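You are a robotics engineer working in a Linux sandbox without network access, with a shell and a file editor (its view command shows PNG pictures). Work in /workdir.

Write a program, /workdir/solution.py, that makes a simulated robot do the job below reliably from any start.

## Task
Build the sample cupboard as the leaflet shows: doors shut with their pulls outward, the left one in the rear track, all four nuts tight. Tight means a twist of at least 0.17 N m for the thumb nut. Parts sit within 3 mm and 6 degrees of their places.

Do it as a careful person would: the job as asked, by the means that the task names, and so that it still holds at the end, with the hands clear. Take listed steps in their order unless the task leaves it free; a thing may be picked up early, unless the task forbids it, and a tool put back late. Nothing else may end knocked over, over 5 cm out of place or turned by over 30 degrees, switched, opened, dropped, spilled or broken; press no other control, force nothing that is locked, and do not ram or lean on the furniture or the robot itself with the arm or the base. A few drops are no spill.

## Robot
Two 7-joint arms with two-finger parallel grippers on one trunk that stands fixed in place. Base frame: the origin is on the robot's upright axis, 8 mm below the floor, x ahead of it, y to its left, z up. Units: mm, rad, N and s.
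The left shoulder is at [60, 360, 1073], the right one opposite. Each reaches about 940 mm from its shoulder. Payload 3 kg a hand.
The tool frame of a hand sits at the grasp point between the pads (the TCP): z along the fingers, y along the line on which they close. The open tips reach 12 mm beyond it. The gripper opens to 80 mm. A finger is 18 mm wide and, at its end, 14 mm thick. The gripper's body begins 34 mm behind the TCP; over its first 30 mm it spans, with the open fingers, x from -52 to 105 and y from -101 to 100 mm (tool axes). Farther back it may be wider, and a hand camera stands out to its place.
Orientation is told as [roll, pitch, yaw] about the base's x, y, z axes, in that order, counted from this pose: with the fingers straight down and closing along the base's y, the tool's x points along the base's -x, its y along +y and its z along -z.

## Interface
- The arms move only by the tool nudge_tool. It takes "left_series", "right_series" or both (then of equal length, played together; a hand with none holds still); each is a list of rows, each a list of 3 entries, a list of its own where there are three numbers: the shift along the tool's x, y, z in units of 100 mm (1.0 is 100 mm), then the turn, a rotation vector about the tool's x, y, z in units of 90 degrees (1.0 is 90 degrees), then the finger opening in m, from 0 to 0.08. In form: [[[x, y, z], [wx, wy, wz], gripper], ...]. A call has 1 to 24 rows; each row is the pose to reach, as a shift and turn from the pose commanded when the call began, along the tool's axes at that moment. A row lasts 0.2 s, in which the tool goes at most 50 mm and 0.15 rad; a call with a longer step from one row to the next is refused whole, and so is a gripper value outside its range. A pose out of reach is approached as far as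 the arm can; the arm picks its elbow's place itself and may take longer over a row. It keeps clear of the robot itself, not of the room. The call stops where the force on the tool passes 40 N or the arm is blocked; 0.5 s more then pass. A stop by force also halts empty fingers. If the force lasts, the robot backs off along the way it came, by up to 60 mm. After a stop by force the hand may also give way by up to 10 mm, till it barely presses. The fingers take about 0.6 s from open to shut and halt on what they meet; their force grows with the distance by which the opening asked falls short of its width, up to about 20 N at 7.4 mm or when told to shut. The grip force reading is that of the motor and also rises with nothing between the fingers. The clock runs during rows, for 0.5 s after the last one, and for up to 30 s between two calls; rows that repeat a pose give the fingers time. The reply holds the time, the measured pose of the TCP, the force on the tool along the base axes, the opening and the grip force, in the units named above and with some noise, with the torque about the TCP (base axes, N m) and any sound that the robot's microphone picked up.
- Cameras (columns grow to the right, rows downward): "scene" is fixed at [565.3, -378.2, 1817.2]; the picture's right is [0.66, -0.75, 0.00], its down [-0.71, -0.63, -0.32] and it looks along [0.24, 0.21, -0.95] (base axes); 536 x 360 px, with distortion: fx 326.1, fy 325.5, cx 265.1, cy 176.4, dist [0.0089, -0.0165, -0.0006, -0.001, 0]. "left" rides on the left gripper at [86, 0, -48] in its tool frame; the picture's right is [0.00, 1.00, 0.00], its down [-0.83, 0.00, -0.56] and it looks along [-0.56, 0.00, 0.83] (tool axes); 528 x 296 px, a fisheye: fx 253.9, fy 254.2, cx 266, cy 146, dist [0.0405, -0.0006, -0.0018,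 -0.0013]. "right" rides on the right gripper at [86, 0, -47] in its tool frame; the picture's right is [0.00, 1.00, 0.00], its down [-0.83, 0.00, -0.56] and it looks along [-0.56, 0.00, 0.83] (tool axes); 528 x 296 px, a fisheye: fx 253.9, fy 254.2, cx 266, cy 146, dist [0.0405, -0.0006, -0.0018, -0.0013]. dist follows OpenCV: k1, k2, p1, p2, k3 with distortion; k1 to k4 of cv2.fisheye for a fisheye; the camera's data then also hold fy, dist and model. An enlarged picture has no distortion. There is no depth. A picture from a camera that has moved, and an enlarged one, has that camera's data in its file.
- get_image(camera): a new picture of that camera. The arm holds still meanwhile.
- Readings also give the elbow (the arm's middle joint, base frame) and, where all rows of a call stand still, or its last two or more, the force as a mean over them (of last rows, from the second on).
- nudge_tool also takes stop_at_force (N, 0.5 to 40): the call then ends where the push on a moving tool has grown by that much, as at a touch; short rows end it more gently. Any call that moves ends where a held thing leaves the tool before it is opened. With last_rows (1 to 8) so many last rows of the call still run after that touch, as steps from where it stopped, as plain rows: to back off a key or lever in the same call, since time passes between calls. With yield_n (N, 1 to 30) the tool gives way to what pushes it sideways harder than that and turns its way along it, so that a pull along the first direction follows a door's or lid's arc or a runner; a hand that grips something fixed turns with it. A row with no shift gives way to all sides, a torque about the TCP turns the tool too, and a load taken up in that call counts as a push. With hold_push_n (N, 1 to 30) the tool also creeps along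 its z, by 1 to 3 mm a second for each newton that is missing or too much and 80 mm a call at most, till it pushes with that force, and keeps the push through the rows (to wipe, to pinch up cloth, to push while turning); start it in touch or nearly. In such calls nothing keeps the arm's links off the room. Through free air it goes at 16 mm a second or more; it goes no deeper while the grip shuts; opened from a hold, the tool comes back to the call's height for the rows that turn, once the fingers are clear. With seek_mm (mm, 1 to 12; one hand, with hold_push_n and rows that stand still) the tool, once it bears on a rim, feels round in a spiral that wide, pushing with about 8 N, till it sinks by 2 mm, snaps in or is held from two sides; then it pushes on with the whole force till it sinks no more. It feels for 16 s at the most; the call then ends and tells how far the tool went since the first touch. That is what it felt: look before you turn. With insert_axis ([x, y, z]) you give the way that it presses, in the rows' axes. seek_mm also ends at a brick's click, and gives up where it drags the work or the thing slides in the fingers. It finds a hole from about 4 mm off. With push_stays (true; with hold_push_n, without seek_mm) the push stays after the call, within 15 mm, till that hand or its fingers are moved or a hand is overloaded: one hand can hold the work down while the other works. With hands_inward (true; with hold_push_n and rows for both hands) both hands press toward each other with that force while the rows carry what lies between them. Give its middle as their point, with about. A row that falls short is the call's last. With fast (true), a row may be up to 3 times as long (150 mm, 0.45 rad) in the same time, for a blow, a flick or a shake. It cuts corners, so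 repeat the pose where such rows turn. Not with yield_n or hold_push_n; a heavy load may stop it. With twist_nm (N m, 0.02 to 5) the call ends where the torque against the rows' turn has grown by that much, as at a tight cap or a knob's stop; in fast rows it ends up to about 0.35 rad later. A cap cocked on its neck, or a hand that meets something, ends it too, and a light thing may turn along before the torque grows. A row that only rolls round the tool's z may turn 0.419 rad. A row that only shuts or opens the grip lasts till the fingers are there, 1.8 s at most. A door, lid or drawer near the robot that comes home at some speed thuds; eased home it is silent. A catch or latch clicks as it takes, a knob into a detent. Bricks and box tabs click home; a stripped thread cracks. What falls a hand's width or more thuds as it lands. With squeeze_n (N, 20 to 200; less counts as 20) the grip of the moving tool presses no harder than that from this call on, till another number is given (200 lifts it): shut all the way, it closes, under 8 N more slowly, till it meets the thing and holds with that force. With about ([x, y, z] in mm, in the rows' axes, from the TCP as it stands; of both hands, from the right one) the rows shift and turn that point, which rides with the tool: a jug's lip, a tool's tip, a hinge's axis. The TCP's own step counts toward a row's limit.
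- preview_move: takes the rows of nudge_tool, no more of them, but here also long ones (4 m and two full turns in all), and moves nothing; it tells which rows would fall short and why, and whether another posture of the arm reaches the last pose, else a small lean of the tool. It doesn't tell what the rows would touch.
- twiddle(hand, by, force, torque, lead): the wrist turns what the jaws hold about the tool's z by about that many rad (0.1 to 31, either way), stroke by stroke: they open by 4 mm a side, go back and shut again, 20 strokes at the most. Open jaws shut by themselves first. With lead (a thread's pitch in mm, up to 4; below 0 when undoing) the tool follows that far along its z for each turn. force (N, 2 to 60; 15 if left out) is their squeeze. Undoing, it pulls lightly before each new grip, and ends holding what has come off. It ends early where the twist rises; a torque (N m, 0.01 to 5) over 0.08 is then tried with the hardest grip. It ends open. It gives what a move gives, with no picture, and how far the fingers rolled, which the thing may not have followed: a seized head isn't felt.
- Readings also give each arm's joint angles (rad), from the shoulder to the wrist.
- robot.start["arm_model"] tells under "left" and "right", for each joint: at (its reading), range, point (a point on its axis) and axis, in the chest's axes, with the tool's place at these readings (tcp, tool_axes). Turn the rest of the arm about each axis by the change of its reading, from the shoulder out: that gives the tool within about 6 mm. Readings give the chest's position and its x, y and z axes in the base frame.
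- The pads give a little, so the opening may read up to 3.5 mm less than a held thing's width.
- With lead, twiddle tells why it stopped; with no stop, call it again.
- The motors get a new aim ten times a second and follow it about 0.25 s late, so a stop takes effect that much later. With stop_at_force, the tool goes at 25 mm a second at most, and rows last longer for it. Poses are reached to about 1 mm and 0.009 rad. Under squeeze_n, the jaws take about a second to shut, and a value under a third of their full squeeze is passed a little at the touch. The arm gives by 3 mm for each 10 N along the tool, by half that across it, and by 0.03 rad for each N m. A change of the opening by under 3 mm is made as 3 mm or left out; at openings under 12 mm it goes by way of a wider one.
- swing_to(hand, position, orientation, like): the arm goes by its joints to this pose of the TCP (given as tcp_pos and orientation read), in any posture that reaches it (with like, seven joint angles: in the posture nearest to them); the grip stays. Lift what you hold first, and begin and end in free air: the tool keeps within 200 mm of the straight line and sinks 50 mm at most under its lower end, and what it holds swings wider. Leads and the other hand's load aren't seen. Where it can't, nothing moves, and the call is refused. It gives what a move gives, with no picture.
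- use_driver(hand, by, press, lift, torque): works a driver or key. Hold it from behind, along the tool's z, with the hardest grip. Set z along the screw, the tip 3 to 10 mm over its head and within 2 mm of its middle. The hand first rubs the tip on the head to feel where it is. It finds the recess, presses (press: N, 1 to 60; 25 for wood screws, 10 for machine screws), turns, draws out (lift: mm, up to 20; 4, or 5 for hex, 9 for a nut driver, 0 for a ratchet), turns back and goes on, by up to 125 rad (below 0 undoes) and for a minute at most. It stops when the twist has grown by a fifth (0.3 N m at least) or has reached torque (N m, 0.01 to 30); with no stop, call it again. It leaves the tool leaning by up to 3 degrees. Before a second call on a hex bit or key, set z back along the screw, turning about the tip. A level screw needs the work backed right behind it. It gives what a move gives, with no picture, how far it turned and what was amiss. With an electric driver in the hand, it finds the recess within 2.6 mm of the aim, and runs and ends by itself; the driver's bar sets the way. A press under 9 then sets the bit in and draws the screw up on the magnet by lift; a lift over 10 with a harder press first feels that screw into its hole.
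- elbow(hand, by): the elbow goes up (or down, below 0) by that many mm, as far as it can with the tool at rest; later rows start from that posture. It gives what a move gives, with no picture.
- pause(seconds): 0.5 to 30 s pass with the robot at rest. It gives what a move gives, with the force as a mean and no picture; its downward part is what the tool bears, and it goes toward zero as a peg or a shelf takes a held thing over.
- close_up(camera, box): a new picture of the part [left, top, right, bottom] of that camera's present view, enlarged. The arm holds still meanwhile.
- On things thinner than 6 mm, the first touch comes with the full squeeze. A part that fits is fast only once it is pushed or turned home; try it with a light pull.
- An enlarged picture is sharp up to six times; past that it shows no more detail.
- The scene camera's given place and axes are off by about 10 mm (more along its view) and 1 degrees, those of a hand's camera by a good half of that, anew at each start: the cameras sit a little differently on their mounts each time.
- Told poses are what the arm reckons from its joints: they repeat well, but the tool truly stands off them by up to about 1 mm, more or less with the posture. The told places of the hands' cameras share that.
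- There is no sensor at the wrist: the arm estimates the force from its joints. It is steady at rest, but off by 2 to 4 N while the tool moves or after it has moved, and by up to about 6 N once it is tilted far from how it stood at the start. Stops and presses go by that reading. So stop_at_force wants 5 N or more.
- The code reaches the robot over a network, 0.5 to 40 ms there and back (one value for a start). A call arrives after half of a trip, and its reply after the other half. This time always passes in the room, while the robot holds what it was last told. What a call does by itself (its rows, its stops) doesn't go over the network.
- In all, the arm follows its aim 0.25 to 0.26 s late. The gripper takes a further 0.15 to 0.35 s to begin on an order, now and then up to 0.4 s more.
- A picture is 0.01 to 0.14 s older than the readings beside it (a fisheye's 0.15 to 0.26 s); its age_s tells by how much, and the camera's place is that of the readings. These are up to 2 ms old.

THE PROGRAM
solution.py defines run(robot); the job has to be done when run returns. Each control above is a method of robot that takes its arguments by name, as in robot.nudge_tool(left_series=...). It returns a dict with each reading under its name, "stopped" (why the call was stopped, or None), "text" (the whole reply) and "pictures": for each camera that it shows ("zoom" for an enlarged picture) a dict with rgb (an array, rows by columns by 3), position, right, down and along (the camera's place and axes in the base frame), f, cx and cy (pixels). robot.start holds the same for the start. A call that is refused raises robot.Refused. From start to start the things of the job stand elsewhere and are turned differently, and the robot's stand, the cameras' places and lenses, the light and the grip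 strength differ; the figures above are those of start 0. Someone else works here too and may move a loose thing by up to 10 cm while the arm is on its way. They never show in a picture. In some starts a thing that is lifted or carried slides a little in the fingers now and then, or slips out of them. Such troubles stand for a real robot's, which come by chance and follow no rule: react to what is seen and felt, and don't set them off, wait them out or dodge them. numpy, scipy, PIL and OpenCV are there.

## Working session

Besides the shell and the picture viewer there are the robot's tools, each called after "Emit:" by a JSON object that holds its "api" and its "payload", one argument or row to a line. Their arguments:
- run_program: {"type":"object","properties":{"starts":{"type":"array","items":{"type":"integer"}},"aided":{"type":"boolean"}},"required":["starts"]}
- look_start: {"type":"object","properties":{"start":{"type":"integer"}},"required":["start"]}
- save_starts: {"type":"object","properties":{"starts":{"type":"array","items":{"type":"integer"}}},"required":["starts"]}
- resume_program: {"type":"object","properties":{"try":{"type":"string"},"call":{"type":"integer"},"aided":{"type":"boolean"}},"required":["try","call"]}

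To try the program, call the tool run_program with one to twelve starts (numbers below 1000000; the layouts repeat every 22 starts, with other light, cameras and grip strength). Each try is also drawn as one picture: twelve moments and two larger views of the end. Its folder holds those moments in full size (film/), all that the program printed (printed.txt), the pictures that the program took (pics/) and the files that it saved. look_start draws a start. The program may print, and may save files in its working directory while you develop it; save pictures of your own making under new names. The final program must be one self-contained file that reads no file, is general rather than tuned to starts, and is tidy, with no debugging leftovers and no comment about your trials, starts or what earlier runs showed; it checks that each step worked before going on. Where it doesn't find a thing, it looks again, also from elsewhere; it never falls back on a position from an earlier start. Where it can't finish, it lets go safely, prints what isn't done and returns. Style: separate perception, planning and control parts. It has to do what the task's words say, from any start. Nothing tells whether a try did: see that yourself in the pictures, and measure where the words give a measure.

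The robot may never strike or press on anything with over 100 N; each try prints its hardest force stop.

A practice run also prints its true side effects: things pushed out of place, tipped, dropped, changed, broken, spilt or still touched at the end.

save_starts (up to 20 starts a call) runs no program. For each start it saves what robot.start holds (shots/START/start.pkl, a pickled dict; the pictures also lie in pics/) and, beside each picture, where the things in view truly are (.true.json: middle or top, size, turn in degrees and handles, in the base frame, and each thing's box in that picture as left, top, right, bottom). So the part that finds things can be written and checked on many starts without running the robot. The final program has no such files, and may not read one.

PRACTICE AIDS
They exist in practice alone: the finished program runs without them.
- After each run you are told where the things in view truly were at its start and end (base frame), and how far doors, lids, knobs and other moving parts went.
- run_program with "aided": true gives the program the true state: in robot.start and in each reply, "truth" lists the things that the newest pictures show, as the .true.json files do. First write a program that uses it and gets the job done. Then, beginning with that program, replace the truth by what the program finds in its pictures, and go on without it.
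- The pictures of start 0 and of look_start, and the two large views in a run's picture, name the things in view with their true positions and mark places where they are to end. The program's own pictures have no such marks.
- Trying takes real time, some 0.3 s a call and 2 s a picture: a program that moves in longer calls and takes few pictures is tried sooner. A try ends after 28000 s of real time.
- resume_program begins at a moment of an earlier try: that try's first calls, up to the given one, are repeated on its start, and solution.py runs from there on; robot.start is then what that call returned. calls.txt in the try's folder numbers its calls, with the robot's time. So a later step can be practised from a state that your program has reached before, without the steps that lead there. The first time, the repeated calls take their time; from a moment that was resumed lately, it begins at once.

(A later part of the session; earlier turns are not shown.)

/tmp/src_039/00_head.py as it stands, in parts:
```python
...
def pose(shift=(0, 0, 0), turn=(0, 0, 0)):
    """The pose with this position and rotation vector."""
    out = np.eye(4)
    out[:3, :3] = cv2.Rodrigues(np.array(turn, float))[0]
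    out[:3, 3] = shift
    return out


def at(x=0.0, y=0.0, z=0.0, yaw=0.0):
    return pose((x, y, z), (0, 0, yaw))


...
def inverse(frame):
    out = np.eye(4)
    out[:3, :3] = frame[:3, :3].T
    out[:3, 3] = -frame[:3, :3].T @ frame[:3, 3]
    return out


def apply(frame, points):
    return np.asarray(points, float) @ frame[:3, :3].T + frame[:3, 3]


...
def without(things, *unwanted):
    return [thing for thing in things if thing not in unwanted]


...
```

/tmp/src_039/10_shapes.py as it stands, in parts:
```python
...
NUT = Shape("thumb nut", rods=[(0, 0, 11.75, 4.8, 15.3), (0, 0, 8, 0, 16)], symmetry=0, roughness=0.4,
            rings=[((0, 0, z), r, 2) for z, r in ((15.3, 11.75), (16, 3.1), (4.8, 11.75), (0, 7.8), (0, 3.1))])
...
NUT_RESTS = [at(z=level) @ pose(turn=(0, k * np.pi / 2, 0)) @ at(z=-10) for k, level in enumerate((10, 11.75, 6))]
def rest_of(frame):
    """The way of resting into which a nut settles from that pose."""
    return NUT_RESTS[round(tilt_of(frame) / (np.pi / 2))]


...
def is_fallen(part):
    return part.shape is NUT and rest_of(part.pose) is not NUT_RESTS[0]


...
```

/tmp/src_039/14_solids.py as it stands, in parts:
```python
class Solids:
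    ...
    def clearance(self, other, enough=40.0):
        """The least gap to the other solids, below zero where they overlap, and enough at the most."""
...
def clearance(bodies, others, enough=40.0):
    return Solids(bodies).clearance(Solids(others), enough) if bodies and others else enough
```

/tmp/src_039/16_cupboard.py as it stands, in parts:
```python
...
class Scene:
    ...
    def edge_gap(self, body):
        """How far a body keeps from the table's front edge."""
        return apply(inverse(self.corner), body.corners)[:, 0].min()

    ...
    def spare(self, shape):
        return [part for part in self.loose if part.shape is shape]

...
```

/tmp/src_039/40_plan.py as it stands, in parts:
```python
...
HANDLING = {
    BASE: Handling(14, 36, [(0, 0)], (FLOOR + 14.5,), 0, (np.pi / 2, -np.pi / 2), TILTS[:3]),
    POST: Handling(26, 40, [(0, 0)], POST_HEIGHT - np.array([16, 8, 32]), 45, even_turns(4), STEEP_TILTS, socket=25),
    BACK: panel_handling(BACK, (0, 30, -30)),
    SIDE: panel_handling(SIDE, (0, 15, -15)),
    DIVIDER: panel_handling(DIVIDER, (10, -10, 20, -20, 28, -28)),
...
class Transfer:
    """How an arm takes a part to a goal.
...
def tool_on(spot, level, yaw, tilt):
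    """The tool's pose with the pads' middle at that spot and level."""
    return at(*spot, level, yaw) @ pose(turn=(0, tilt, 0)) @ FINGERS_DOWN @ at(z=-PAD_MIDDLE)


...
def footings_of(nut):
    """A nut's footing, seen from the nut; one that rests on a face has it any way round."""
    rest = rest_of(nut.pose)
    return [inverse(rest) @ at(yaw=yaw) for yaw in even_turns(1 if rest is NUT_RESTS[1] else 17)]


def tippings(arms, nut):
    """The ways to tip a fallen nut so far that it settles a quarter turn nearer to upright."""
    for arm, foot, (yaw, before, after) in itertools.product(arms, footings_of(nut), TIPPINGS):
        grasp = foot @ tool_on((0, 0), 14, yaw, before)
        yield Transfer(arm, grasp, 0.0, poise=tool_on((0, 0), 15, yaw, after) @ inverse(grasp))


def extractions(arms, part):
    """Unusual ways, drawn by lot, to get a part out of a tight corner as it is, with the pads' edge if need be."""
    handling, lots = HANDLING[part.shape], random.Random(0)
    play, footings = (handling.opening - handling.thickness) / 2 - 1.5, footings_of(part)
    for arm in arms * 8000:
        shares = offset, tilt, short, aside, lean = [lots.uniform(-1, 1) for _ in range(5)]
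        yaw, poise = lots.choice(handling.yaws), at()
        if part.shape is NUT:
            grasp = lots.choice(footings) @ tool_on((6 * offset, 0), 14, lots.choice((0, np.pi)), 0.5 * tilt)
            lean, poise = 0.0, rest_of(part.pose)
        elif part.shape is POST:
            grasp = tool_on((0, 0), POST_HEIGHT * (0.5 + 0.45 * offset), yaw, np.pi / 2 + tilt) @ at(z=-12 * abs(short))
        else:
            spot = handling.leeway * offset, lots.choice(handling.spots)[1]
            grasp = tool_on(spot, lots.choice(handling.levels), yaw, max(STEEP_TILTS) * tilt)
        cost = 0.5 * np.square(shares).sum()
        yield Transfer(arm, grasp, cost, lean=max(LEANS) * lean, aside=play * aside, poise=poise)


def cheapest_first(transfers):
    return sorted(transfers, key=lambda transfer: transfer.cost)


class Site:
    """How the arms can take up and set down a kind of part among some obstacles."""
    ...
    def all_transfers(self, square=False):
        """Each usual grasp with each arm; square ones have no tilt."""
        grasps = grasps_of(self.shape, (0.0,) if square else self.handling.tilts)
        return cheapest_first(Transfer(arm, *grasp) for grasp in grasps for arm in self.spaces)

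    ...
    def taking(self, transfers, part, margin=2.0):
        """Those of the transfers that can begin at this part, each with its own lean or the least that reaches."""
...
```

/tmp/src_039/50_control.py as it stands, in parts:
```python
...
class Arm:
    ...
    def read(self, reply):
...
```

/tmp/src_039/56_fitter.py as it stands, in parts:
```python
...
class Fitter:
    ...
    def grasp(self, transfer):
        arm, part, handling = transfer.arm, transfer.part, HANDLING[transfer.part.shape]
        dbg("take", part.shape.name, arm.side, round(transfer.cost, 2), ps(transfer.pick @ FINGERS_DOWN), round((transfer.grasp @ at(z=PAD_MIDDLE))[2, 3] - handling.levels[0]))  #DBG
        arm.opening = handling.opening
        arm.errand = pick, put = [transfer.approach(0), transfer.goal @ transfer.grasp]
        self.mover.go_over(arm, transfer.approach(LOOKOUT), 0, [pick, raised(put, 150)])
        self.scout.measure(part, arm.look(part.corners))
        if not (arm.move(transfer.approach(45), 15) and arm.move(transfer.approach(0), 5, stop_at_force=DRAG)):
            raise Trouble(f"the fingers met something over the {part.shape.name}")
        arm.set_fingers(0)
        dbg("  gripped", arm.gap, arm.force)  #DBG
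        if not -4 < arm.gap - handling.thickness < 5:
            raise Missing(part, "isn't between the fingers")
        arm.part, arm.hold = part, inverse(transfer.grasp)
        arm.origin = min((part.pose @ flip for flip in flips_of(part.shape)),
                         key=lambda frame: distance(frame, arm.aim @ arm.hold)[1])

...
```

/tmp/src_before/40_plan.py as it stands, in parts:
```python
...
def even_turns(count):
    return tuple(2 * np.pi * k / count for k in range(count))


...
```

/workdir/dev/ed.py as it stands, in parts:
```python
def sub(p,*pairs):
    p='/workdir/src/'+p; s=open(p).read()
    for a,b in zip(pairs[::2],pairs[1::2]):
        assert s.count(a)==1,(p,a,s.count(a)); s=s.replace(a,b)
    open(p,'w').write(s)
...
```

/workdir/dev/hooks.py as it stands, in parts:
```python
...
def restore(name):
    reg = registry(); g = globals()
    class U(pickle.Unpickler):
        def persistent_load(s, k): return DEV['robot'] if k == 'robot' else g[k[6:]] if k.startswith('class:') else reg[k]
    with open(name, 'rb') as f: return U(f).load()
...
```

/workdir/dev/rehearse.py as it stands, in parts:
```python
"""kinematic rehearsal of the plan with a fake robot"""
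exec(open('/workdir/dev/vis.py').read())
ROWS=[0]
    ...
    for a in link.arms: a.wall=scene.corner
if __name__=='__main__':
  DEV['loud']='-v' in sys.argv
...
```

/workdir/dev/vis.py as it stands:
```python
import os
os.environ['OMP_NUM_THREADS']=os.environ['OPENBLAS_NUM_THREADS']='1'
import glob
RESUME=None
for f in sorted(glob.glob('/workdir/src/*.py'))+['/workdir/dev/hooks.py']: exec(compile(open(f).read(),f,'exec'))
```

View /tmp/m.png

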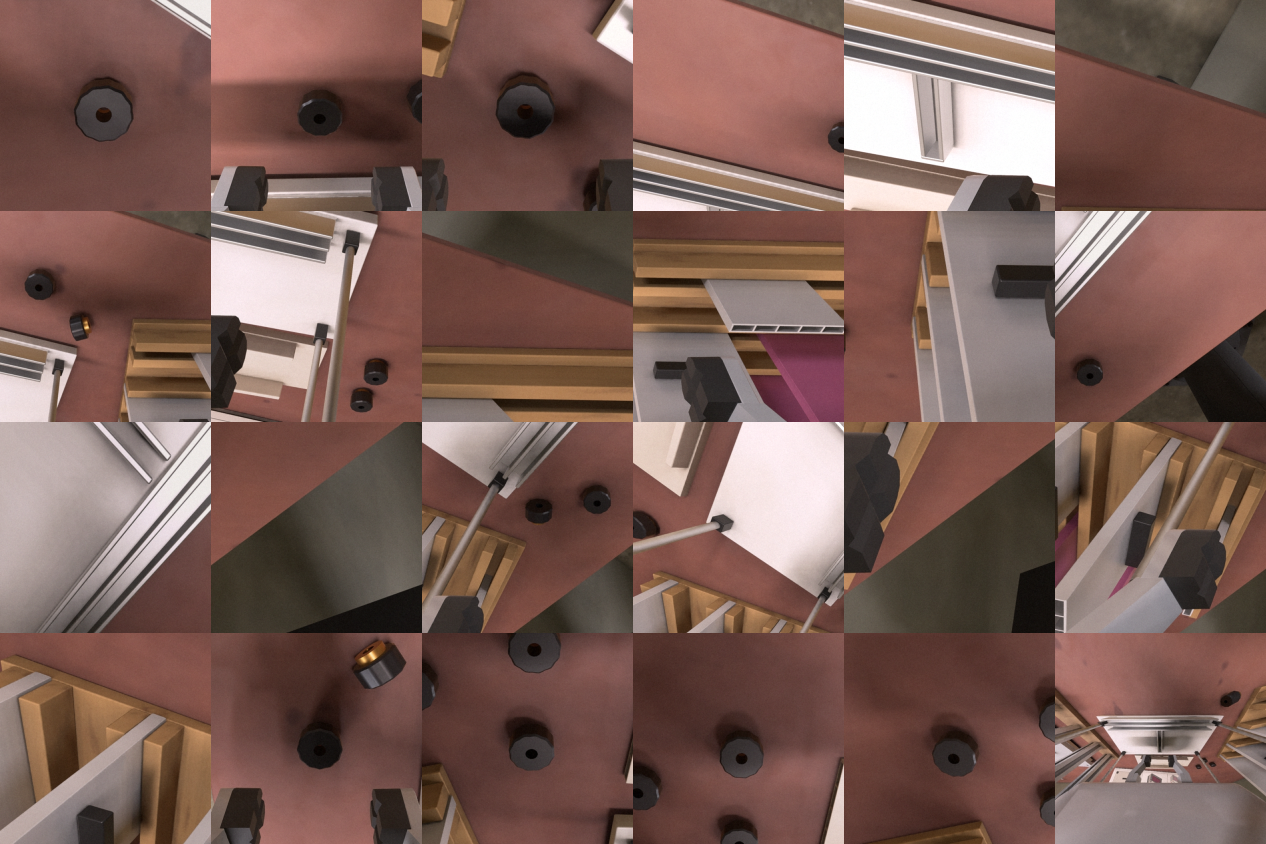

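```bash
cd /workdir; ls dev; cat src/32_fallen.py; grep -n "NUT" src/10_shapes.py; cat src/12_robot.py | head -40
```

```text
__pycache__
all.sh
arm.py
calls.py
carries.py
ctl0.py
d
dropstat.py
e1.py
e2.py
e3.py
e4.py
e5.py
e6.py
e7.py
e8.py
e9.py
ed.py
elbow.py
g1.py
g2.py
hooks.py
ik.py
keys.py
log.py
m1.py
maps.py
nutmeas.py
nuts.py
nutstat.py
nutviews.py
q1.py
q10.py
q2.py
q3.py
q4.py
q5.py
q6.py
q7.py
q8.py
q9.py
rand.sh
rehearse.py
rescue.py
rescuestat.py
resurvey.py
s7.py
slides.py
special_drop.py
special_tip.py
stats.py
stops.py
surveys.sh
swiv.py
synth.py
t1.py
t2.py
t3.py
t4.py
t5.py
t6.py
t7.py
t8.py
t9.py
top.py
tri.py
tumb.py
vis.py
when.py
x0.py
# ======================================================================
# Perception: finding a part that has gone astray
# ======================================================================

ROAM = 300.0    # how far a part may have got from where it was last known to be


class Novelty:
    """The edges in a view that none of the known bodies explains."""

    def __init__(self, view, known):
        self.view, self.known, self.eye = view, known, view.pose[:3, 3]
        sets = [(apply(body.pose, points), tangents @ body.pose[:3, :3].T)
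                for body in known for points, tangents, _ in (body.shape.edges, body.shape.creases)]
        cells, normals, inside = self._traces(*map(np.concatenate, zip(*sets)))
        explained = distance_maps(cells[inside], np.arctan2(normals[inside, 1], normals[inside, 0]), view.size)
        pixels, angles = view.edges
        new = explained[direction_of(np.c_[np.cos(angles), np.sin(angles)]), pixels[:, 1], pixels[:, 0]] > 2.5
        new &= view.sees(self.eye + 200 * view.rays(pixels))
        self.nearness = 1 / (1 + (np.float32(distance_maps(pixels[new], angles[new], view.size)) / 3) ** 2)
        drawing = np.zeros(view.size[::-1], np.uint8)
        drawing[pixels[new, 1], pixels[new, 0]] = 255
        lines = cv2.HoughLinesP(drawing, 1, 0.01, 16, minLineLength=22, maxLineGap=4)
        self.lines = view.rays(np.reshape([] if lines is None else lines, (-1, 2, 2)))

    def _traces(self, points, tangents):
        """The pixels and normals of points on edges, and which of them are in the picture."""
        pixels, depth = self.view.project(points)
        normals = (self.view.project(points + tangents)[0] - pixels)[..., ::-1] * (1, -1)
        return np.int32(pixels.clip(0, self.view.size - 1) + 0.49), normals, self.view.holds(pixels, depth)

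    def support(self, points, tangents, careful=False):
        """From 0 to 1 for each row of points: how near they show to such edges; if careful, hidden ones don't count."""
        cells, normals, seen = self._traces(points, tangents)
        if careful:
            seen = unhidden(points.reshape(-1, 3), seen.ravel(), self.eye, self.known, -1.0).reshape(seen.shape)
        return (self.nearness[direction_of(normals), cells[..., 1], cells[..., 0]] * seen).mean(1)


def novel_lines(novelties, table, point, count):
    """The ends of the straight edges over the table, round a point, on which the views agree best."""
    def rates(ends, careful=False):
        run = ends[:, 1:] - ends[:, :1]
        points = ends[:, :1] + run * np.linspace(0, 1, 7)[:, None]
        return sum(novelty.support(points, unit(run), careful) ** 2 for novelty in novelties)

    found = [np.zeros((0, 2, 3))]
    for novelty, other in itertools.permutations(novelties, 2):
        normals = np.cross(other.lines[:, 0], other.lines[:, 1])
        for rays in novelty.lines:
            depths = (normals @ (other.eye - novelty.eye))[:, None] / (normals @ rays.T + 1e-12)
            ends = novelty.eye + rays * depths[..., None]
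            local = apply(inverse(table.pose), ends)
            ends = ends[((local > (0, -np.inf, -4)) & (local < (500, 0, 260)) & (abs(ends - point) < ROAM)).all((1, 2))]
            found.append(ends[np.argsort(-rates(ends))[:2]])
    found, lines = np.concatenate(found), []
    lengths = np.linalg.norm(found[:, 1] - found[:, 0], axis=1).clip(0, 80)
    for ends in found[np.argsort(-(rates(found, True) - 1) * np.sqrt(lengths))]:
        if len(lines) < count and all(np.linalg.norm((ends - line).mean(0)) > 10 for line in lines):
            lines.append(ends)
    return lines


def poses_along(shape, lines, novelties):
    """Ways to lay one of a shape's long edges on one of the lines, end to end, the likeliest first."""
    def axis_frame(point, tangent):
        return along(point, tangent, unit(np.cross(tangent, (0.6, 0.5, 0.4))))

    def likeliest(frames, careful=False):
        turns = frames[:, :3, :3].transpose(0, 2, 1)
        rates = sum(novelty.support(points @ turns + frames[:, None, :3, 3], tangents @ turns, careful)
                    for novelty in novelties)
        return frames[np.argsort(-rates)]

    edges = [edge for edge in shape.pieces if len(edge[0]) > 60]
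    points, tangents = (np.concatenate(column)[::sum(map(len, column)) // 40] for column in zip(*edges))
    corners = np.array([inverse(axis_frame(edge[k], sign * way[0]))
                        for edge, way in edges for k, sign in ((0, 1), (-1, -1))])
    turns = (np.array([at(yaw=yaw) for yaw in even_turns(63)])[:, None] @ corners).reshape(-1, 4, 4)
    guesses = [likeliest(axis_frame(start, unit(end - start)) @ turns)[:20]
               for ends in lines for start, end in (ends, ends[::-1])]
    return likeliest(np.reshape(guesses, (-1, 4, 4)), True)


def find_tumbled(scene, part, views):
    """The part's pose, however it lies or leans; None unless the views agree, the better the fewer they are."""
    def is_possible(body, overlap):
        return (clearance([body], scene.cupboard + scene.room) > -overlap
                and all(np.linalg.norm(body.middle - other.middle) > 12 for other in others if other.shape is shape))

    def fit_near(frame, sigma):
        fit = locate(Body(shape, frame), views, sigma, others, frame @ at(*shape.middle))
        there = Body(shape, fit.pose)
        dbg("  tumbled", shape.name, ps(fit.pose), round(fit.score, 2), round(clearance([there], supports), 1))  #DBG
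        return fit if is_possible(there, 6) and clearance([there], supports) < 8 else Fit(frame)

    shape, others = part.shape, without(scene.things, part)
    supports = [scene.room[0], *(thing for thing in others if thing.shape is not LEAFLET)]
    novelties, guesses = [Novelty(view, others) for view in views], []
    for frame in [part.pose, *poses_along(shape, novel_lines(novelties, scene.room[0], part.middle, 20), novelties)]:
        guess = Body(shape, frame)
        if (len(guesses) < 16 and all(np.linalg.norm(guess.middle - other.middle) > 6 for other in guesses)
                and is_possible(guess, 9)):
            guesses.append(guess)
    fits = [fit_near(guess.pose, (4, 4, 4, 0.05, 0.05, 0.05)) for guess in guesses]
    for sigma in ((3, 3, 15, 0.03, 0.03, 0.3), (8, 8, 8, 0.1, 0.1, 0.1), (2, 2, 6, 0.02, 0.02, 0.2)):
        fits += [fit_near(fit.pose, sigma) for fit in sorted(fits, key=lambda fit: fit.score)[-3:]]
    best = max(fits, key=lambda fit: fit.score, default=Fit(part.pose))
    if best.score < SEEN + 0.56 / min(len(views), 5):
        return None
    found = Body(shape, min((best.pose @ flip for flip in flips_of(shape)), key=tilt_of))
    return found.pose @ HALF_TURN if shape in TELLTALES and facing_evidence(found, views, others) < 0 else found.pose


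def find_stray_nut(scene, nut, views):
    """The pose of a nut that lies on the table or on a plate; None if none is seen."""
    others = without(scene.things, nut)
    for floor in [scene.room[0], *(thing for thing in others if thing.shape in (TOP, BASE, SHELF, RACK))]:
        level = max(scene.table, apply(floor.pose, floor.shape.blocks[0, 1])[2])
        for found in find_nuts(Chart(views, level), 1, others, floor.spans):
            return found.pose
    return None


def find_shifted(scene, body, views):
    """The body's pose if it is seen in its group, wherever that stands on the table; else None."""
    group = scene.group_of(body)
    foot, others = inverse(at(*group[0].pose[:2, 3], scene.table, yaw_of(group[0].pose))), without(scene.things, *group)
    pattern = [Body(member.shape, foot @ member.pose) for member in group]
    found = find_group(Chart(views, scene.table), pattern, others, SEEN)
    if found:
        twin = found[group.index(body)]
        if locate(twin, views, (1.5, 1.5, 0.5, 0.02, 0.006, 0.02), [*others, *found]).score > SEEN + 0.15:
            return twin.pose
    return None


def track_neighbours(scene, part, views):
    """Measures the things that a fallen part may have pushed."""
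    for thing in without(scene.things, part):
        group = scene.group_of(thing)
        if thing is group[0] and thing.shape is not NUT and part not in group and clearance([part], group) < 25:
            fit = relocate(thing, views, (3, 3, 0.3, 0.001, 0.001, 0.025), scene.things)
            dbg("  neighbour", thing.shape.name, round(fit.score, 2), step_between(thing.pose, fit.pose) * K6)  #DBG
            if fit.score > SEEN + 0.1:
                scene.note(thing, fit.pose)


def find_again(scene, body, views, earlier):
    """Looks in the views, helped by earlier ones, for a body that has moved or fallen; tells whether it was found."""
    frame = find_shifted(scene, body, views) if len(scene.group_of(body)) > 1 or body is scene.base else None
    if frame is not None:
        dbg("  found in group", body.shape.name, ps(body.pose), ps(frame))  #DBG
        scene.note(body, frame)
        return True
    if body.shape is NUT:
        frame = find_stray_nut(scene, body, views)
    elif body in scene.loose and earlier:
        keep("tumbled", views=earlier + views, part=body, scene=scene)  #DBG
        frame = find_tumbled(scene, body, earlier + views)
    if frame is not None:
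        dbg("  found", body.shape.name, ps(body.pose), ps(frame))  #DBG
        body.pose = frame
        track_neighbours(scene, body, earlier + views)
    return frame is not None


# ======================================================================
# Perception: measuring parts against the cupboard
# ======================================================================


def track_cupboard(scene, landmark, views):
    """Measures where the cupboard stands, by one of its parts; tells whether that was seen."""
    fit = relocate(landmark, views, (1.5, 1.5, 0.5, 0.001, 0.001, 0.008), scene.things)
    dbg("  tracked", round(fit.score, 2), step_between(landmark.pose, fit.pose) * K6)  #DBG
    if fit.score > SEEN - 0.1:
        scene.note(scene.base, upright(fit.pose @ inverse(landmark.pose) @ scene.base.pose))
    return fit.score > SEEN - 0.1


def measure_held(scene, part, tool, posts, views, offsets):
    """Measures a held part, the cupboard and some of its posts in the same views."""
    base = scene.base
    if not track_cupboard(scene, base, views):
        raise Missing(base)
    fit = relocate(part, views, (2, 1.0, 2.5, 0.012, 0.04, 0.012), scene.things, tool)
    if fit.score < SEEN - 0.1:
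        raise Trouble(f"the {part.shape.name} isn't seen in the hand")
    part.pose, before = fit.pose, base.pose
    freedom = {base: (1, 1, 1, 0.001, 0.001, 0.005), part: (1.5, 1.5, 1.5, 0.01, 0.01, 0.02),
               **{post: (0.5, 0.5, 0.3, 0.003, 0.003, 0.05) for post in posts},
               **{offset: (0.4, 0.4, 0.4, 0.0015, 0.0015, 0.0015) for offset in offsets}}
    score = (  #DBG
    adjust([(body, views) for body in (base, part, *posts)], freedom, scene.things)
    )  #DBG
    for body in without(scene.fitted.values(), *posts):
        body.pose = base.pose @ inverse(before) @ body.pose
    dbg("  adjusted", round(fit.score, 2), round(score, 2), step_between(before, base.pose) * K6)  #DBG


def measure_fitted(scene, part, views):
    """The pose of a part that was let go in the cupboard; None if it isn't seen."""
    track_cupboard(scene, scene.fitted[TOP_SEAT] if part.shape is NUT else scene.base, views)
    for view in views:
        view.offset = Offset(view.offset.pose)
        adjust([(body, [view]) for body in without(scene.cupboard, part)],
               {view.offset: (1, 1, 1, 0.002, 0.002, 0.002)}, scene.things)
    fit = relocate(part, views, (1.5, 1.5, 2, 0.015, 0.012, 0.02), scene.things)
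    dbg("  inspected", round(fit.score, 2), step_between(part.pose, fit.pose) * K6)  #DBG
    return fit.pose if fit.score > SEEN - 0.05 and (part.pose - fit.pose)[2, 3] < 5 else None


201:NUT = Shape("thumb nut", rods=[(0, 0, 11.75, 4.8, 15.3), (0, 0, 8, 0, 16)], symmetry=0, roughness=0.4,
229:NUT_RESTS = [at(z=level) @ pose(turn=(0, k * np.pi / 2, 0)) @ at(z=-10) for k, level in enumerate((10, 11.75, 6))]
234:    return NUT_RESTS[round(tilt_of(frame) / (np.pi / 2))]
242:    return part.shape is NUT and rest_of(part.pose) is not NUT_RESTS[0]
# ======================================================================
# The robot's shapes
# ======================================================================

FINGER_TIP = 10.0       # how far the pads reach beyond the TCP
PAD_MIDDLE = 2.5
PAD_REAR = -5.3
WRIST_TO_TCP = 207.0
WRIST_OFFSET = 88.0
ELBOW_OFFSET = 82.5
UPPER_ARM_LENGTH = 316.0
FOREARM_LENGTH = 384.0
ELBOW_SIZE = 128.0      # the elbow's middle keeps at least so far from a wall

PALM = Shape("palm", [block(48, 203, (-66, -33.5)), block(64, 203, (-105, -60)), block((-53, 0), 90, (-100, -44))],
             rods=[(0, 0, 48, -WRIST_TO_TCP - 95, -70)])
CAMERA = Shape("camera", [block((20, 106), 64, (-95, -33.5))], rods=[(45, 45 * s, 24, -150, -100) for s in SIGNS])
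# Seen from the wrist, the elbow lies towards -z and the other arm towards +y.
WRIST = Shape("wrist", rods=[(0, 0, 52, -135, 65)])
FOREARM = Shape("forearm", rods=[(0, 90, 42, -270, 40), (0, 45, 52, -330, -130),
                                 (0, 0, 62, -FOREARM_LENGTH - 60, -150)])
UPPER_ARM = Shape("upper arm", rods=[(0, 0, 90, 0, UPPER_ARM_LENGTH + 90)])


@cache
def fingers(gap):
    return Shape("fingers", [block(width, (s * (gap / 2 + inner), s * (gap / 2 + outer)), z) for s in SIGNS
                             for width, inner, outer, z in ((18, 0, 14, (PAD_REAR, FINGER_TIP)),
                                                            (20, 7, 21, (-14, -5)), (22, 7, 27, (-34, -14)))])


@cache
def finger_marks(gap):
    """The edges of the fingertips that the hand's own camera sees clearly."""
    lines = [((9, 1, FINGER_TIP), (9, 13, FINGER_TIP)), ((9, 9.1, PAD_REAR), (9, 9.1, 9)),
             ((9, 14, PAD_REAR), (9, 14, 8)), ((-9, 0, PAD_REAR), (-9, 7, PAD_REAR)),
             ((9, 0, PAD_REAR), (9, 8, PAD_REAR))]
    return Shape("finger marks", [block(1, 1, (-60, -59))],
                 lines=[[(x, s * (gap / 2 + y), z) for x, y, z in line] for s in SIGNS for line in lines])
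```

```bash
cd /workdir; cat dev/rescue.py; cat dev/rescuestat.py; sed -n 222,252p src/10_shapes.py; ls runs/041_start227/job*
```

```text
import sys; A=sys.argv[1:]; __name__='x'
exec(open('/workdir/dev/dropstat.py').read())
np.seterr(all='ignore')
out=[]
for k,d in enumerate(D):
    if k%int(A[1])!=int(A[0]) or (A[2:] and not any(a in d['name'] for a in A[2:])): continue
    job,part=case(d); sc=job.scene; K=kind(sc,part)
    if K=='floor' or K.startswith('flat'): out.append((k,d['name'],K,'lost',0)); continue
    part.pose=min((part.pose@f for f in flips_of(part.shape)),key=tilt_of); t=time.time()
    seats=next(without(st,*job.done) for st in STEPS if without(st,*job.done))
    if any(plan_fittings(job.arms,seats,[part],sc.base.pose,sc.obstacles).values()): r='direct'
    elif plan_parking(job.arms,part,seats,sc.base.pose,sc): r='aside'
    else:
        now=Site(job.arms,part.shape,without(sc.obstacles,part)); r='noput' if any(now.taking([*now.all_transfers(),*extractions(job.arms,part)],part,1.0)) else 'nograsp'
    out.append((k,d['name'],K,r,time.time()-t)); pickle.dump(out,open('/tmp/rescue%s.pkl'%A[0],'wb'))
import pickle,glob,collections
R=[r for f in glob.glob('/tmp/rescue*.pkl') for r in pickle.load(open(f,'rb'))]
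for n in sorted({r[1] for r in R}):
    Q=[r for r in R if r[1]==n]; print(n,dict(collections.Counter(r[3] for r in Q)),'max %.0fs'%max(r[4] for r in Q),' '.join('%d:%s:%s'%(r[0],r[2],r[3][2:]) for r in Q if r[3].startswith('no')))
def flips_of(shape):
    """The ways up in which a shape is the same: posts and panels may be turned over."""
    over = pose((0, 0, shape.height), (np.pi, 0, 0) if shape is DOOR else (0, np.pi, 0))
    return [at(), over] if shape in (POST, *PANELS) else [at()]


# A nut rests upright, on its side or upside down; its footing is the point under the knob's middle.
NUT_RESTS = [at(z=level) @ pose(turn=(0, k * np.pi / 2, 0)) @ at(z=-10) for k, level in enumerate((10, 11.75, 6))]


def rest_of(frame):
    """The way of resting into which a nut settles from that pose."""
    return NUT_RESTS[round(tilt_of(frame) / (np.pi / 2))]


def footing(frame):
    return frame @ inverse(rest_of(frame))


def is_fallen(part):
    return part.shape is NUT and rest_of(part.pose) is not NUT_RESTS[0]


# How the kit comes: each group's first member carries the others.
RACKED = [Body(RACK, at())] + [Body(shape, at(x, RACK_SLOTS[slot], RACK_FLOOR)) for shape, x, slot in (
    (DIVIDER, 30, 0), (BACK, 0, 3), (SIDE, 80, 1), (SIDE, 80, 2), (DOOR, -62, 1), (DOOR, -62, 2))]
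STANDING = [Body(STAND, at())] + [Body(POST, at(x, 0, 12)) for x in PEGS]
LEANING_LEAFLET = Body(LEAFLET, pose((0, 0, 2), (-np.pi / 6, 0, 0)))
KIT = [RACKED, STANDING, [Body(SHELF, at())], [Body(TOP, at(z=14))]]


runs/041_start227/job_0073.pkl
runs/041_start227/job_0245.pkl
runs/041_start227/job_0296.pkl
runs/041_start227/job_0346.pkl
runs/041_start227/job_0393.pkl
runs/041_start227/job_0439.pkl
runs/041_start227/job_0483.pkl
runs/041_start227/job_0526.pkl
runs/041_start227/job_0651.pkl
runs/041_start227/job_0710.pkl
runs/041_start227/job_0748.pkl
runs/041_start227/job_0792.pkl
runs/041_start227/job_0854.pkl
runs/041_start227/job_0989.pkl
runs/041_start227/job_1158.pkl
runs/041_start227/job_1300.pkl
```

```bash
cd /workdir; cat > dev/nutzone.py <<'E'
exec(open('/workdir/dev/vis.py').read())
np.seterr(all='ignore')
def variant(skew,tiltmax,leanmax,levels):
    def ex(arms, part):
        handling, lots = HANDLING[part.shape], random.Random(0)
        play, footings = (handling.opening - handling.thickness) / 2 - 1.5, footings_of(part)
        for arm in arms * 8000:
            shares = offset, tilt, short, aside, lean = [lots.uniform(-1, 1) for _ in range(5)]
            grasp = lots.choice(footings) @ at(yaw=skew*short) @ tool_on((6 * offset, 0), lots.choice(levels), lots.choice((0, np.pi)), tiltmax * tilt)
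            yield Transfer(arm, grasp, 0.5 * np.square(shares).sum(), lean=leanmax * lean, aside=play * aside, poise=rest_of(part.pose))
    return ex
V=dict(old=variant(0,.5,0,(14,)),skew=variant(np.pi/2,.5,0,(14,)),tilt=variant(np.pi/2,.9,0,(14,17)),lean=variant(np.pi/2,.9,.3,(14,17)))
def cases(n,seed):
    R=np.random.default_rng(seed); runs=sorted(glob.glob('runs/039_*'))
    for k in range(n):
        stage=(0,-1)[k%2]; job=restore(sorted(glob.glob(R.choice(runs)+'/job_*'))[stage])['job']; s=job.scene
        nut=s.spare(NUT)[0]; s.loose=without(s.loose,*s.spare(NUT)[1:]); rest=(k//2)%2
        while True:
            nut.pose=s.base.pose@at(R.uniform(-230,230),R.uniform(-150,150),0,R.uniform(-3,3))@NUT_RESTS[rest]
            c=clearance([nut],[s.base],99)
            if 0.5<c<55 and clearance([nut],without(s.things,nut))>0.5 and s.edge_gap(nut)>0: break
        yield stage,rest,c,job,nut
if __name__=='__main__':
  for stage,rest,c,job,nut in cases(60,int(sys.argv[1])):
    s=job.scene; now=Site(job.arms,NUT,without(s.obstacles,nut)); t=time.time(); r='none'
    if any(now.taking(tippings(job.arms,nut) if rest else now.all_transfers(),nut)): r='usual'
    else:
        for name,ex in V.items():
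            if len(list(itertools.islice(now.taking(cheapest_first(ex(job.arms,nut)),nut,1.0),3)))==3: r=name; break
    print(stage,rest,int(c),r,int(time.time()-t),np.int32(apply(inverse(s.base.pose),nut.middle)[:2]),flush=True)
E
(timeout 1700 python3 dev/nutzone.py 1 > /tmp/z1.txt 2>&1 &); timeout 560 python3 dev/nutzone.py 2 > /tmp/z2.txt 2>&1; cat /tmp/z1.txt /tmp/z2.txt | sort -k1,1 -k2,2 -k3,3n | tr '\n' ';' | cut -c1-3000
```

```text
-1 0 2 none 51 [ 2 85];-1 0 6 none 48 [-170  -37];-1 0 9 none 48 [132 -92];-1 0 14 none 45 [-176   37];-1 0 15 old 14 [-132   99];-1 0 17 old 9 [181 -59];-1 0 22 none 63 [-184  -14];-1 0 23 old 4 [-12 105];-1 0 24 usual 1 [187 -68];-1 0 36 usual 0 [ 77 120];-1 0 45 usual 0 [ 73 129];-1 0 50 usual 0 [215  54];-1 1 0 none 64 [161  29];-1 1 4 none 60 [-80  81];-1 1 10 none 57 [65 90];-1 1 21 old 3 [178 -76];-1 1 21 tilt 33 [-182   41];-1 1 25 skew 19 [ 81 103];-1 1 32 skew 18 [190  56];-1 1 41 old 0 [ 88 119];-1 1 43 old 0 [198  85];-1 1 43 old 5 [-182  112];-1 1 44 skew 13 [ 49 123];0 0 1 usual 0 [ -5 -86];0 0 5 none 50 [-168  -29];0 0 8 usual 0 [ 20 -91];0 0 10 usual 0 [-92  94];0 0 11 usual 0 [-150  -95];0 0 14 none 32 [-161   95];0 0 27 usual 0 [ 127 -110];0 0 34 usual 0 [ -8 118];0 0 41 none 39 [-205   13];0 0 41 usual 0 [ -3 124];0 0 46 usual 0 [-123 -130];0 0 51 usual 0 [ -83 -135];0 0 54 usual 0 [ 159 -134];0 1 11 none 38 [172  -6];0 1 16 skew 16 [ 86 -95];0 1 16 tilt 37 [108 -94];0 1 23 none 37 [-175   92];0 1 24 skew 6 [  13 -105];0 1 25 none 55 [-180  -90];0 1 31 none 52 [-191  -74];0 1 35 none 47 [-193   74];0 1 37 usual 0 [ -60 -115];0 1 46 old 0 [ -80 -124];0 1 51 old 0 [ -20 -132];0 1 53 none 56 [212 -83];
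```

```bash
cd /workdir; pkill -f nutzone; cat > /tmp/e.py <<'E'
exec(open('/workdir/dev/ed.py').read())
sub('40_plan.py','''            grasp = lots.choice(footings) @ tool_on((6 * offset, 0), 14, lots.choice((0, np.pi)), 0.5 * tilt)
            lean, poise = 0.0, rest_of(part.pose)
''','''            foot = lots.choice(footings) @ at(yaw=lots.choice(even_turns(4)) + np.pi / 4 * lean)
            grasp, lean, poise = foot @ tool_on((6 * offset, 0), 14, 0, 0.8 * tilt), 0.0, rest_of(part.pose)
''')
sub('56_fitter.py','''        if not -4 < arm.gap - handling.thickness < 5:
''','''        if not (NUT.height if is_fallen(part) else handling.thickness) - 4 < arm.gap < handling.thickness + 5:
''')
E
python3 /tmp/e.py; cat dev/dropstat.py; grep -h -A3 "take thumb" runs/039_start21*/dbg.txt | grep gripped | awk '{print $5}' | sort -n | sed -n '1p;$p'; rm -f /tmp/rescue*.pkl; (timeout 550 python3 dev/rescue.py 0 2 nut &) ; timeout 550 python3 dev/rescue.py 1 2 nut; sleep 5; python3 dev/rescuestat.py
```

```text
exec(open('/workdir/dev/vis.py').read())
import collections
D=[d for f in sorted(glob.glob('/tmp/drops_*.pkl')) for d in pickle.load(open(f,'rb'))]
def case(d):
    job=restore(d['job'])['job']; mend(job); part=job.scene.loose[d['index']]; part.pose=d['end']; return job,part
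def kind(sc,part):
    T=part.pose; low=part.corners[:,2].min()-sc.table
    if low<-50: return 'floor'
    where='base' if sc.base.spans(part.middle) else 'rack' if any(b.shape is RACK and b.spans(part.middle) for b in sc.fixtures) else 'stand' if any(b.shape is STAND and b.spans(part.middle) for b in sc.fixtures) else 'table'
    if part.shape in PANELS:
        lean=np.arcsin(min(1,abs(T[2,1]))); spin=abs(wrap(np.arctan2(T[2,0],T[2,2]),np.pi))
        k='flat' if lean>1.25 else ('lean1.0' if lean>0.8 else 'lean.5' if lean>0.2 else 'up')+('-spun' if spin>0.6 else '')
        if k=='flat': k+='-high' if low>60 else ''
    else:
        t=tilt_of(T); t=min(t,np.pi-t) if part.shape is POST else t; k='tilt%.1f'%(round(t/0.4)*0.4)+('-high' if low>60 else '')
    return k+'@'+where
if __name__=='__main__':
    C=collections.defaultdict(collections.Counter)
    for d in D: job,part=case(d); C[d['name']][kind(job.scene,part)]+=1
    for n,c in C.items(): print(n,sum(c.values()),' '.join('%s:%d'%(k,round(100*v/sum(c.values()))) for k,v in c.most_common(10)))
0.0
24.4
```

```bash
cd /workdir; ls /tmp/drops_* ; python3 dev/dropstat.py | cut -c1-260; ls /tmp/*.py | head -40 | tr '\n' ' '; grep -l "drops_" dev/*.py /tmp/*.py *.py 2>/dev/null
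```

```text
/tmp/drops_030_start157.pkl
/tmp/drops_030_start158.pkl
/tmp/drops_030_start159.pkl
/tmp/drops_030_start160.pkl
/tmp/drops_030_start161.pkl
/tmp/drops_030_start162.pkl
/tmp/drops_030_start163.pkl
/tmp/drops_030_start164.pkl
/tmp/drops_030_start165.pkl
corner post 162 tilt1.6@table:32 tilt0.0@stand:22 tilt0.0@base:10 tilt1.6@base:10 tilt0.0@table:7 tilt1.6@stand:6 floor:4 tilt0.4@table:2 tilt1.2@base:2 tilt1.2@table:1
back panel 54 up@rack:31 lean.5@rack:20 flat@table:17 lean1.0@table:11 lean.5@table:6 up@table:4 up@base:2 lean1.0-spun@table:2 flat@base:2 lean.5@base:2
side panel 108 up@rack:25 flat@table:15 flat@base:7 up@base:6 lean.5@table:6 lean1.0-spun@table:6 up-spun@table:6 up@table:5 lean1.0@table:4 floor:3
divider 54 up@rack:31 flat@base:22 flat@rack:17 lean1.0@table:7 up@base:7 flat@table:4 lean.5@table:4 lean1.0@base:4 up-spun@rack:2 up-spun@table:2
shelf 54 tilt0.0@table:59 tilt0.0-high@base:24 tilt0.8@base:6 tilt0.4-high@base:4 tilt3.2@table:4 tilt0.8-high@base:2 tilt0.4@table:2
door 108 up@rack:42 floor:12 flat@rack:10 lean.5@rack:9 up-spun@table:8 flat@table:7 lean1.0@base:3 up@base:2 lean.5-spun@table:2 lean1.0@table:2
top 54 tilt0.0@table:57 tilt0.0-high@base:33 tilt0.4@table:7 tilt0.4@stand:2
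/tmp/a.py /tmp/d.py /tmp/e.py /tmp/final_040.py /tmp/q.py /tmp/t.py dev/carries.py
dev/dropstat.py
```

```bash
cd /workdir; grep -n "even_turns(4)) + np.pi / 4" src/40_plan.py; grep -n "NUT.height if" src/56_fitter.py; grep -nE "^(TOP|BASE) =" -A3 src/10_shapes.py | cut -c1-150; cat src/14_solids.py; sed -n '/^def between/,/^def /p' src/00_head.py
```

```text
327:            foot = lots.choice(footings) @ at(yaw=lots.choice(even_turns(4)) + np.pi / 4 * lean)
31:        if not (NUT.height if is_fallen(part) else handling.thickness) - 4 < arm.gap < handling.thickness + 5:
174:BASE = Shape(
175-    "base",
176-    [block(299.7, 139.7, (3.7, FLOOR))]
177-    + [block(around(x, 9.7), around(y, 9.7), (FLOOR, FLOOR + 14)) for x, y in ROD_PLACES]
--
195:TOP = Shape(
196-    "top",
197-    [block(299.7, 139.7, (0, 10)), block(110, 13.2, (32.8, 45.8))]
198-    + [block(around(46 * s, 11.4), 11.4, (10, 32.8)) for s in SIGNS]
class Solids:
    """The solids of some bodies as rounded boxes, for measuring clearances."""

    def __init__(self, bodies):
        self.centres = np.concatenate([apply(b.pose, b.shape.solids.mean(1)) for b in bodies])
        self.axes = np.concatenate([np.broadcast_to(b.pose[:3, :3].T, (len(b.shape.solids), 3, 3)) for b in bodies])
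        self.radii = np.concatenate([b.shape.rounding for b in bodies])
        sizes = np.concatenate([b.shape.solids[:, 1] - b.shape.solids[:, 0] for b in bodies])
        self.halves = sizes / 2 - self.radii[:, None]
        self.reach = (np.abs(self.axes) * self.halves[:, :, None]).sum(1) + self.radii[:, None]

    def nearest(self, chosen, points):
        """The point of each chosen box that is nearest to a point."""
        axes, centres, halves = self.axes[chosen], self.centres[chosen], self.halves[chosen]
        local = np.einsum("nij,nj->ni", axes, points - centres).clip(-halves, halves)
        return centres + np.einsum("nij,ni->nj", axes, local)

    def clearance(self, other, enough=40.0):
        """The least gap to the other solids, below zero where they overlap, and enough at the most."""
        apart = np.abs(self.centres[:, None] - other.centres) - self.reach[:, None] - other.reach
        mine, theirs = np.nonzero((apart < enough).all(2))
        if not len(mine):
            return enough
        there = other.centres[theirs]
        for _ in range(3):
            here = self.nearest(mine, there)
            there = other.nearest(theirs, here)
        crossed = np.cross(self.axes[mine][:, :, None], other.axes[theirs][:, None]).reshape(-1, 9, 3)
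        ways = np.concatenate([self.axes[mine], other.axes[theirs], crossed, (there - here)[:, None]], axis=1)
        ways = unit(ways + 1e-6 * UP)
        gaps = np.abs(np.einsum("nkj,nj->nk", ways, other.centres[theirs] - self.centres[mine]))
        for solids, chosen in ((self, mine), (other, theirs)):
            gaps -= (np.abs(ways @ solids.axes[chosen].transpose(0, 2, 1)) * solids.halves[chosen][:, None]).sum(2)
            gaps -= solids.radii[chosen][:, None]
        return min(enough, gaps.max(1).min())


def clearance(bodies, others, enough=40.0):
    return Solids(bodies).clearance(Solids(others), enough) if bodies and others else enough


def between(start, end, length, angle):
    """Poses on the straight way to end, no farther apart than length and angle."""
    step = step_between(start, end)
    count = int(max(1, np.ceil(np.linalg.norm(step[:3]) / length),
                    np.ceil(np.linalg.norm(step[3:]) / angle)))
    return [stepped(start, step * k / count) for k in range(1, count + 1)]


def without(things, *unwanted):
```

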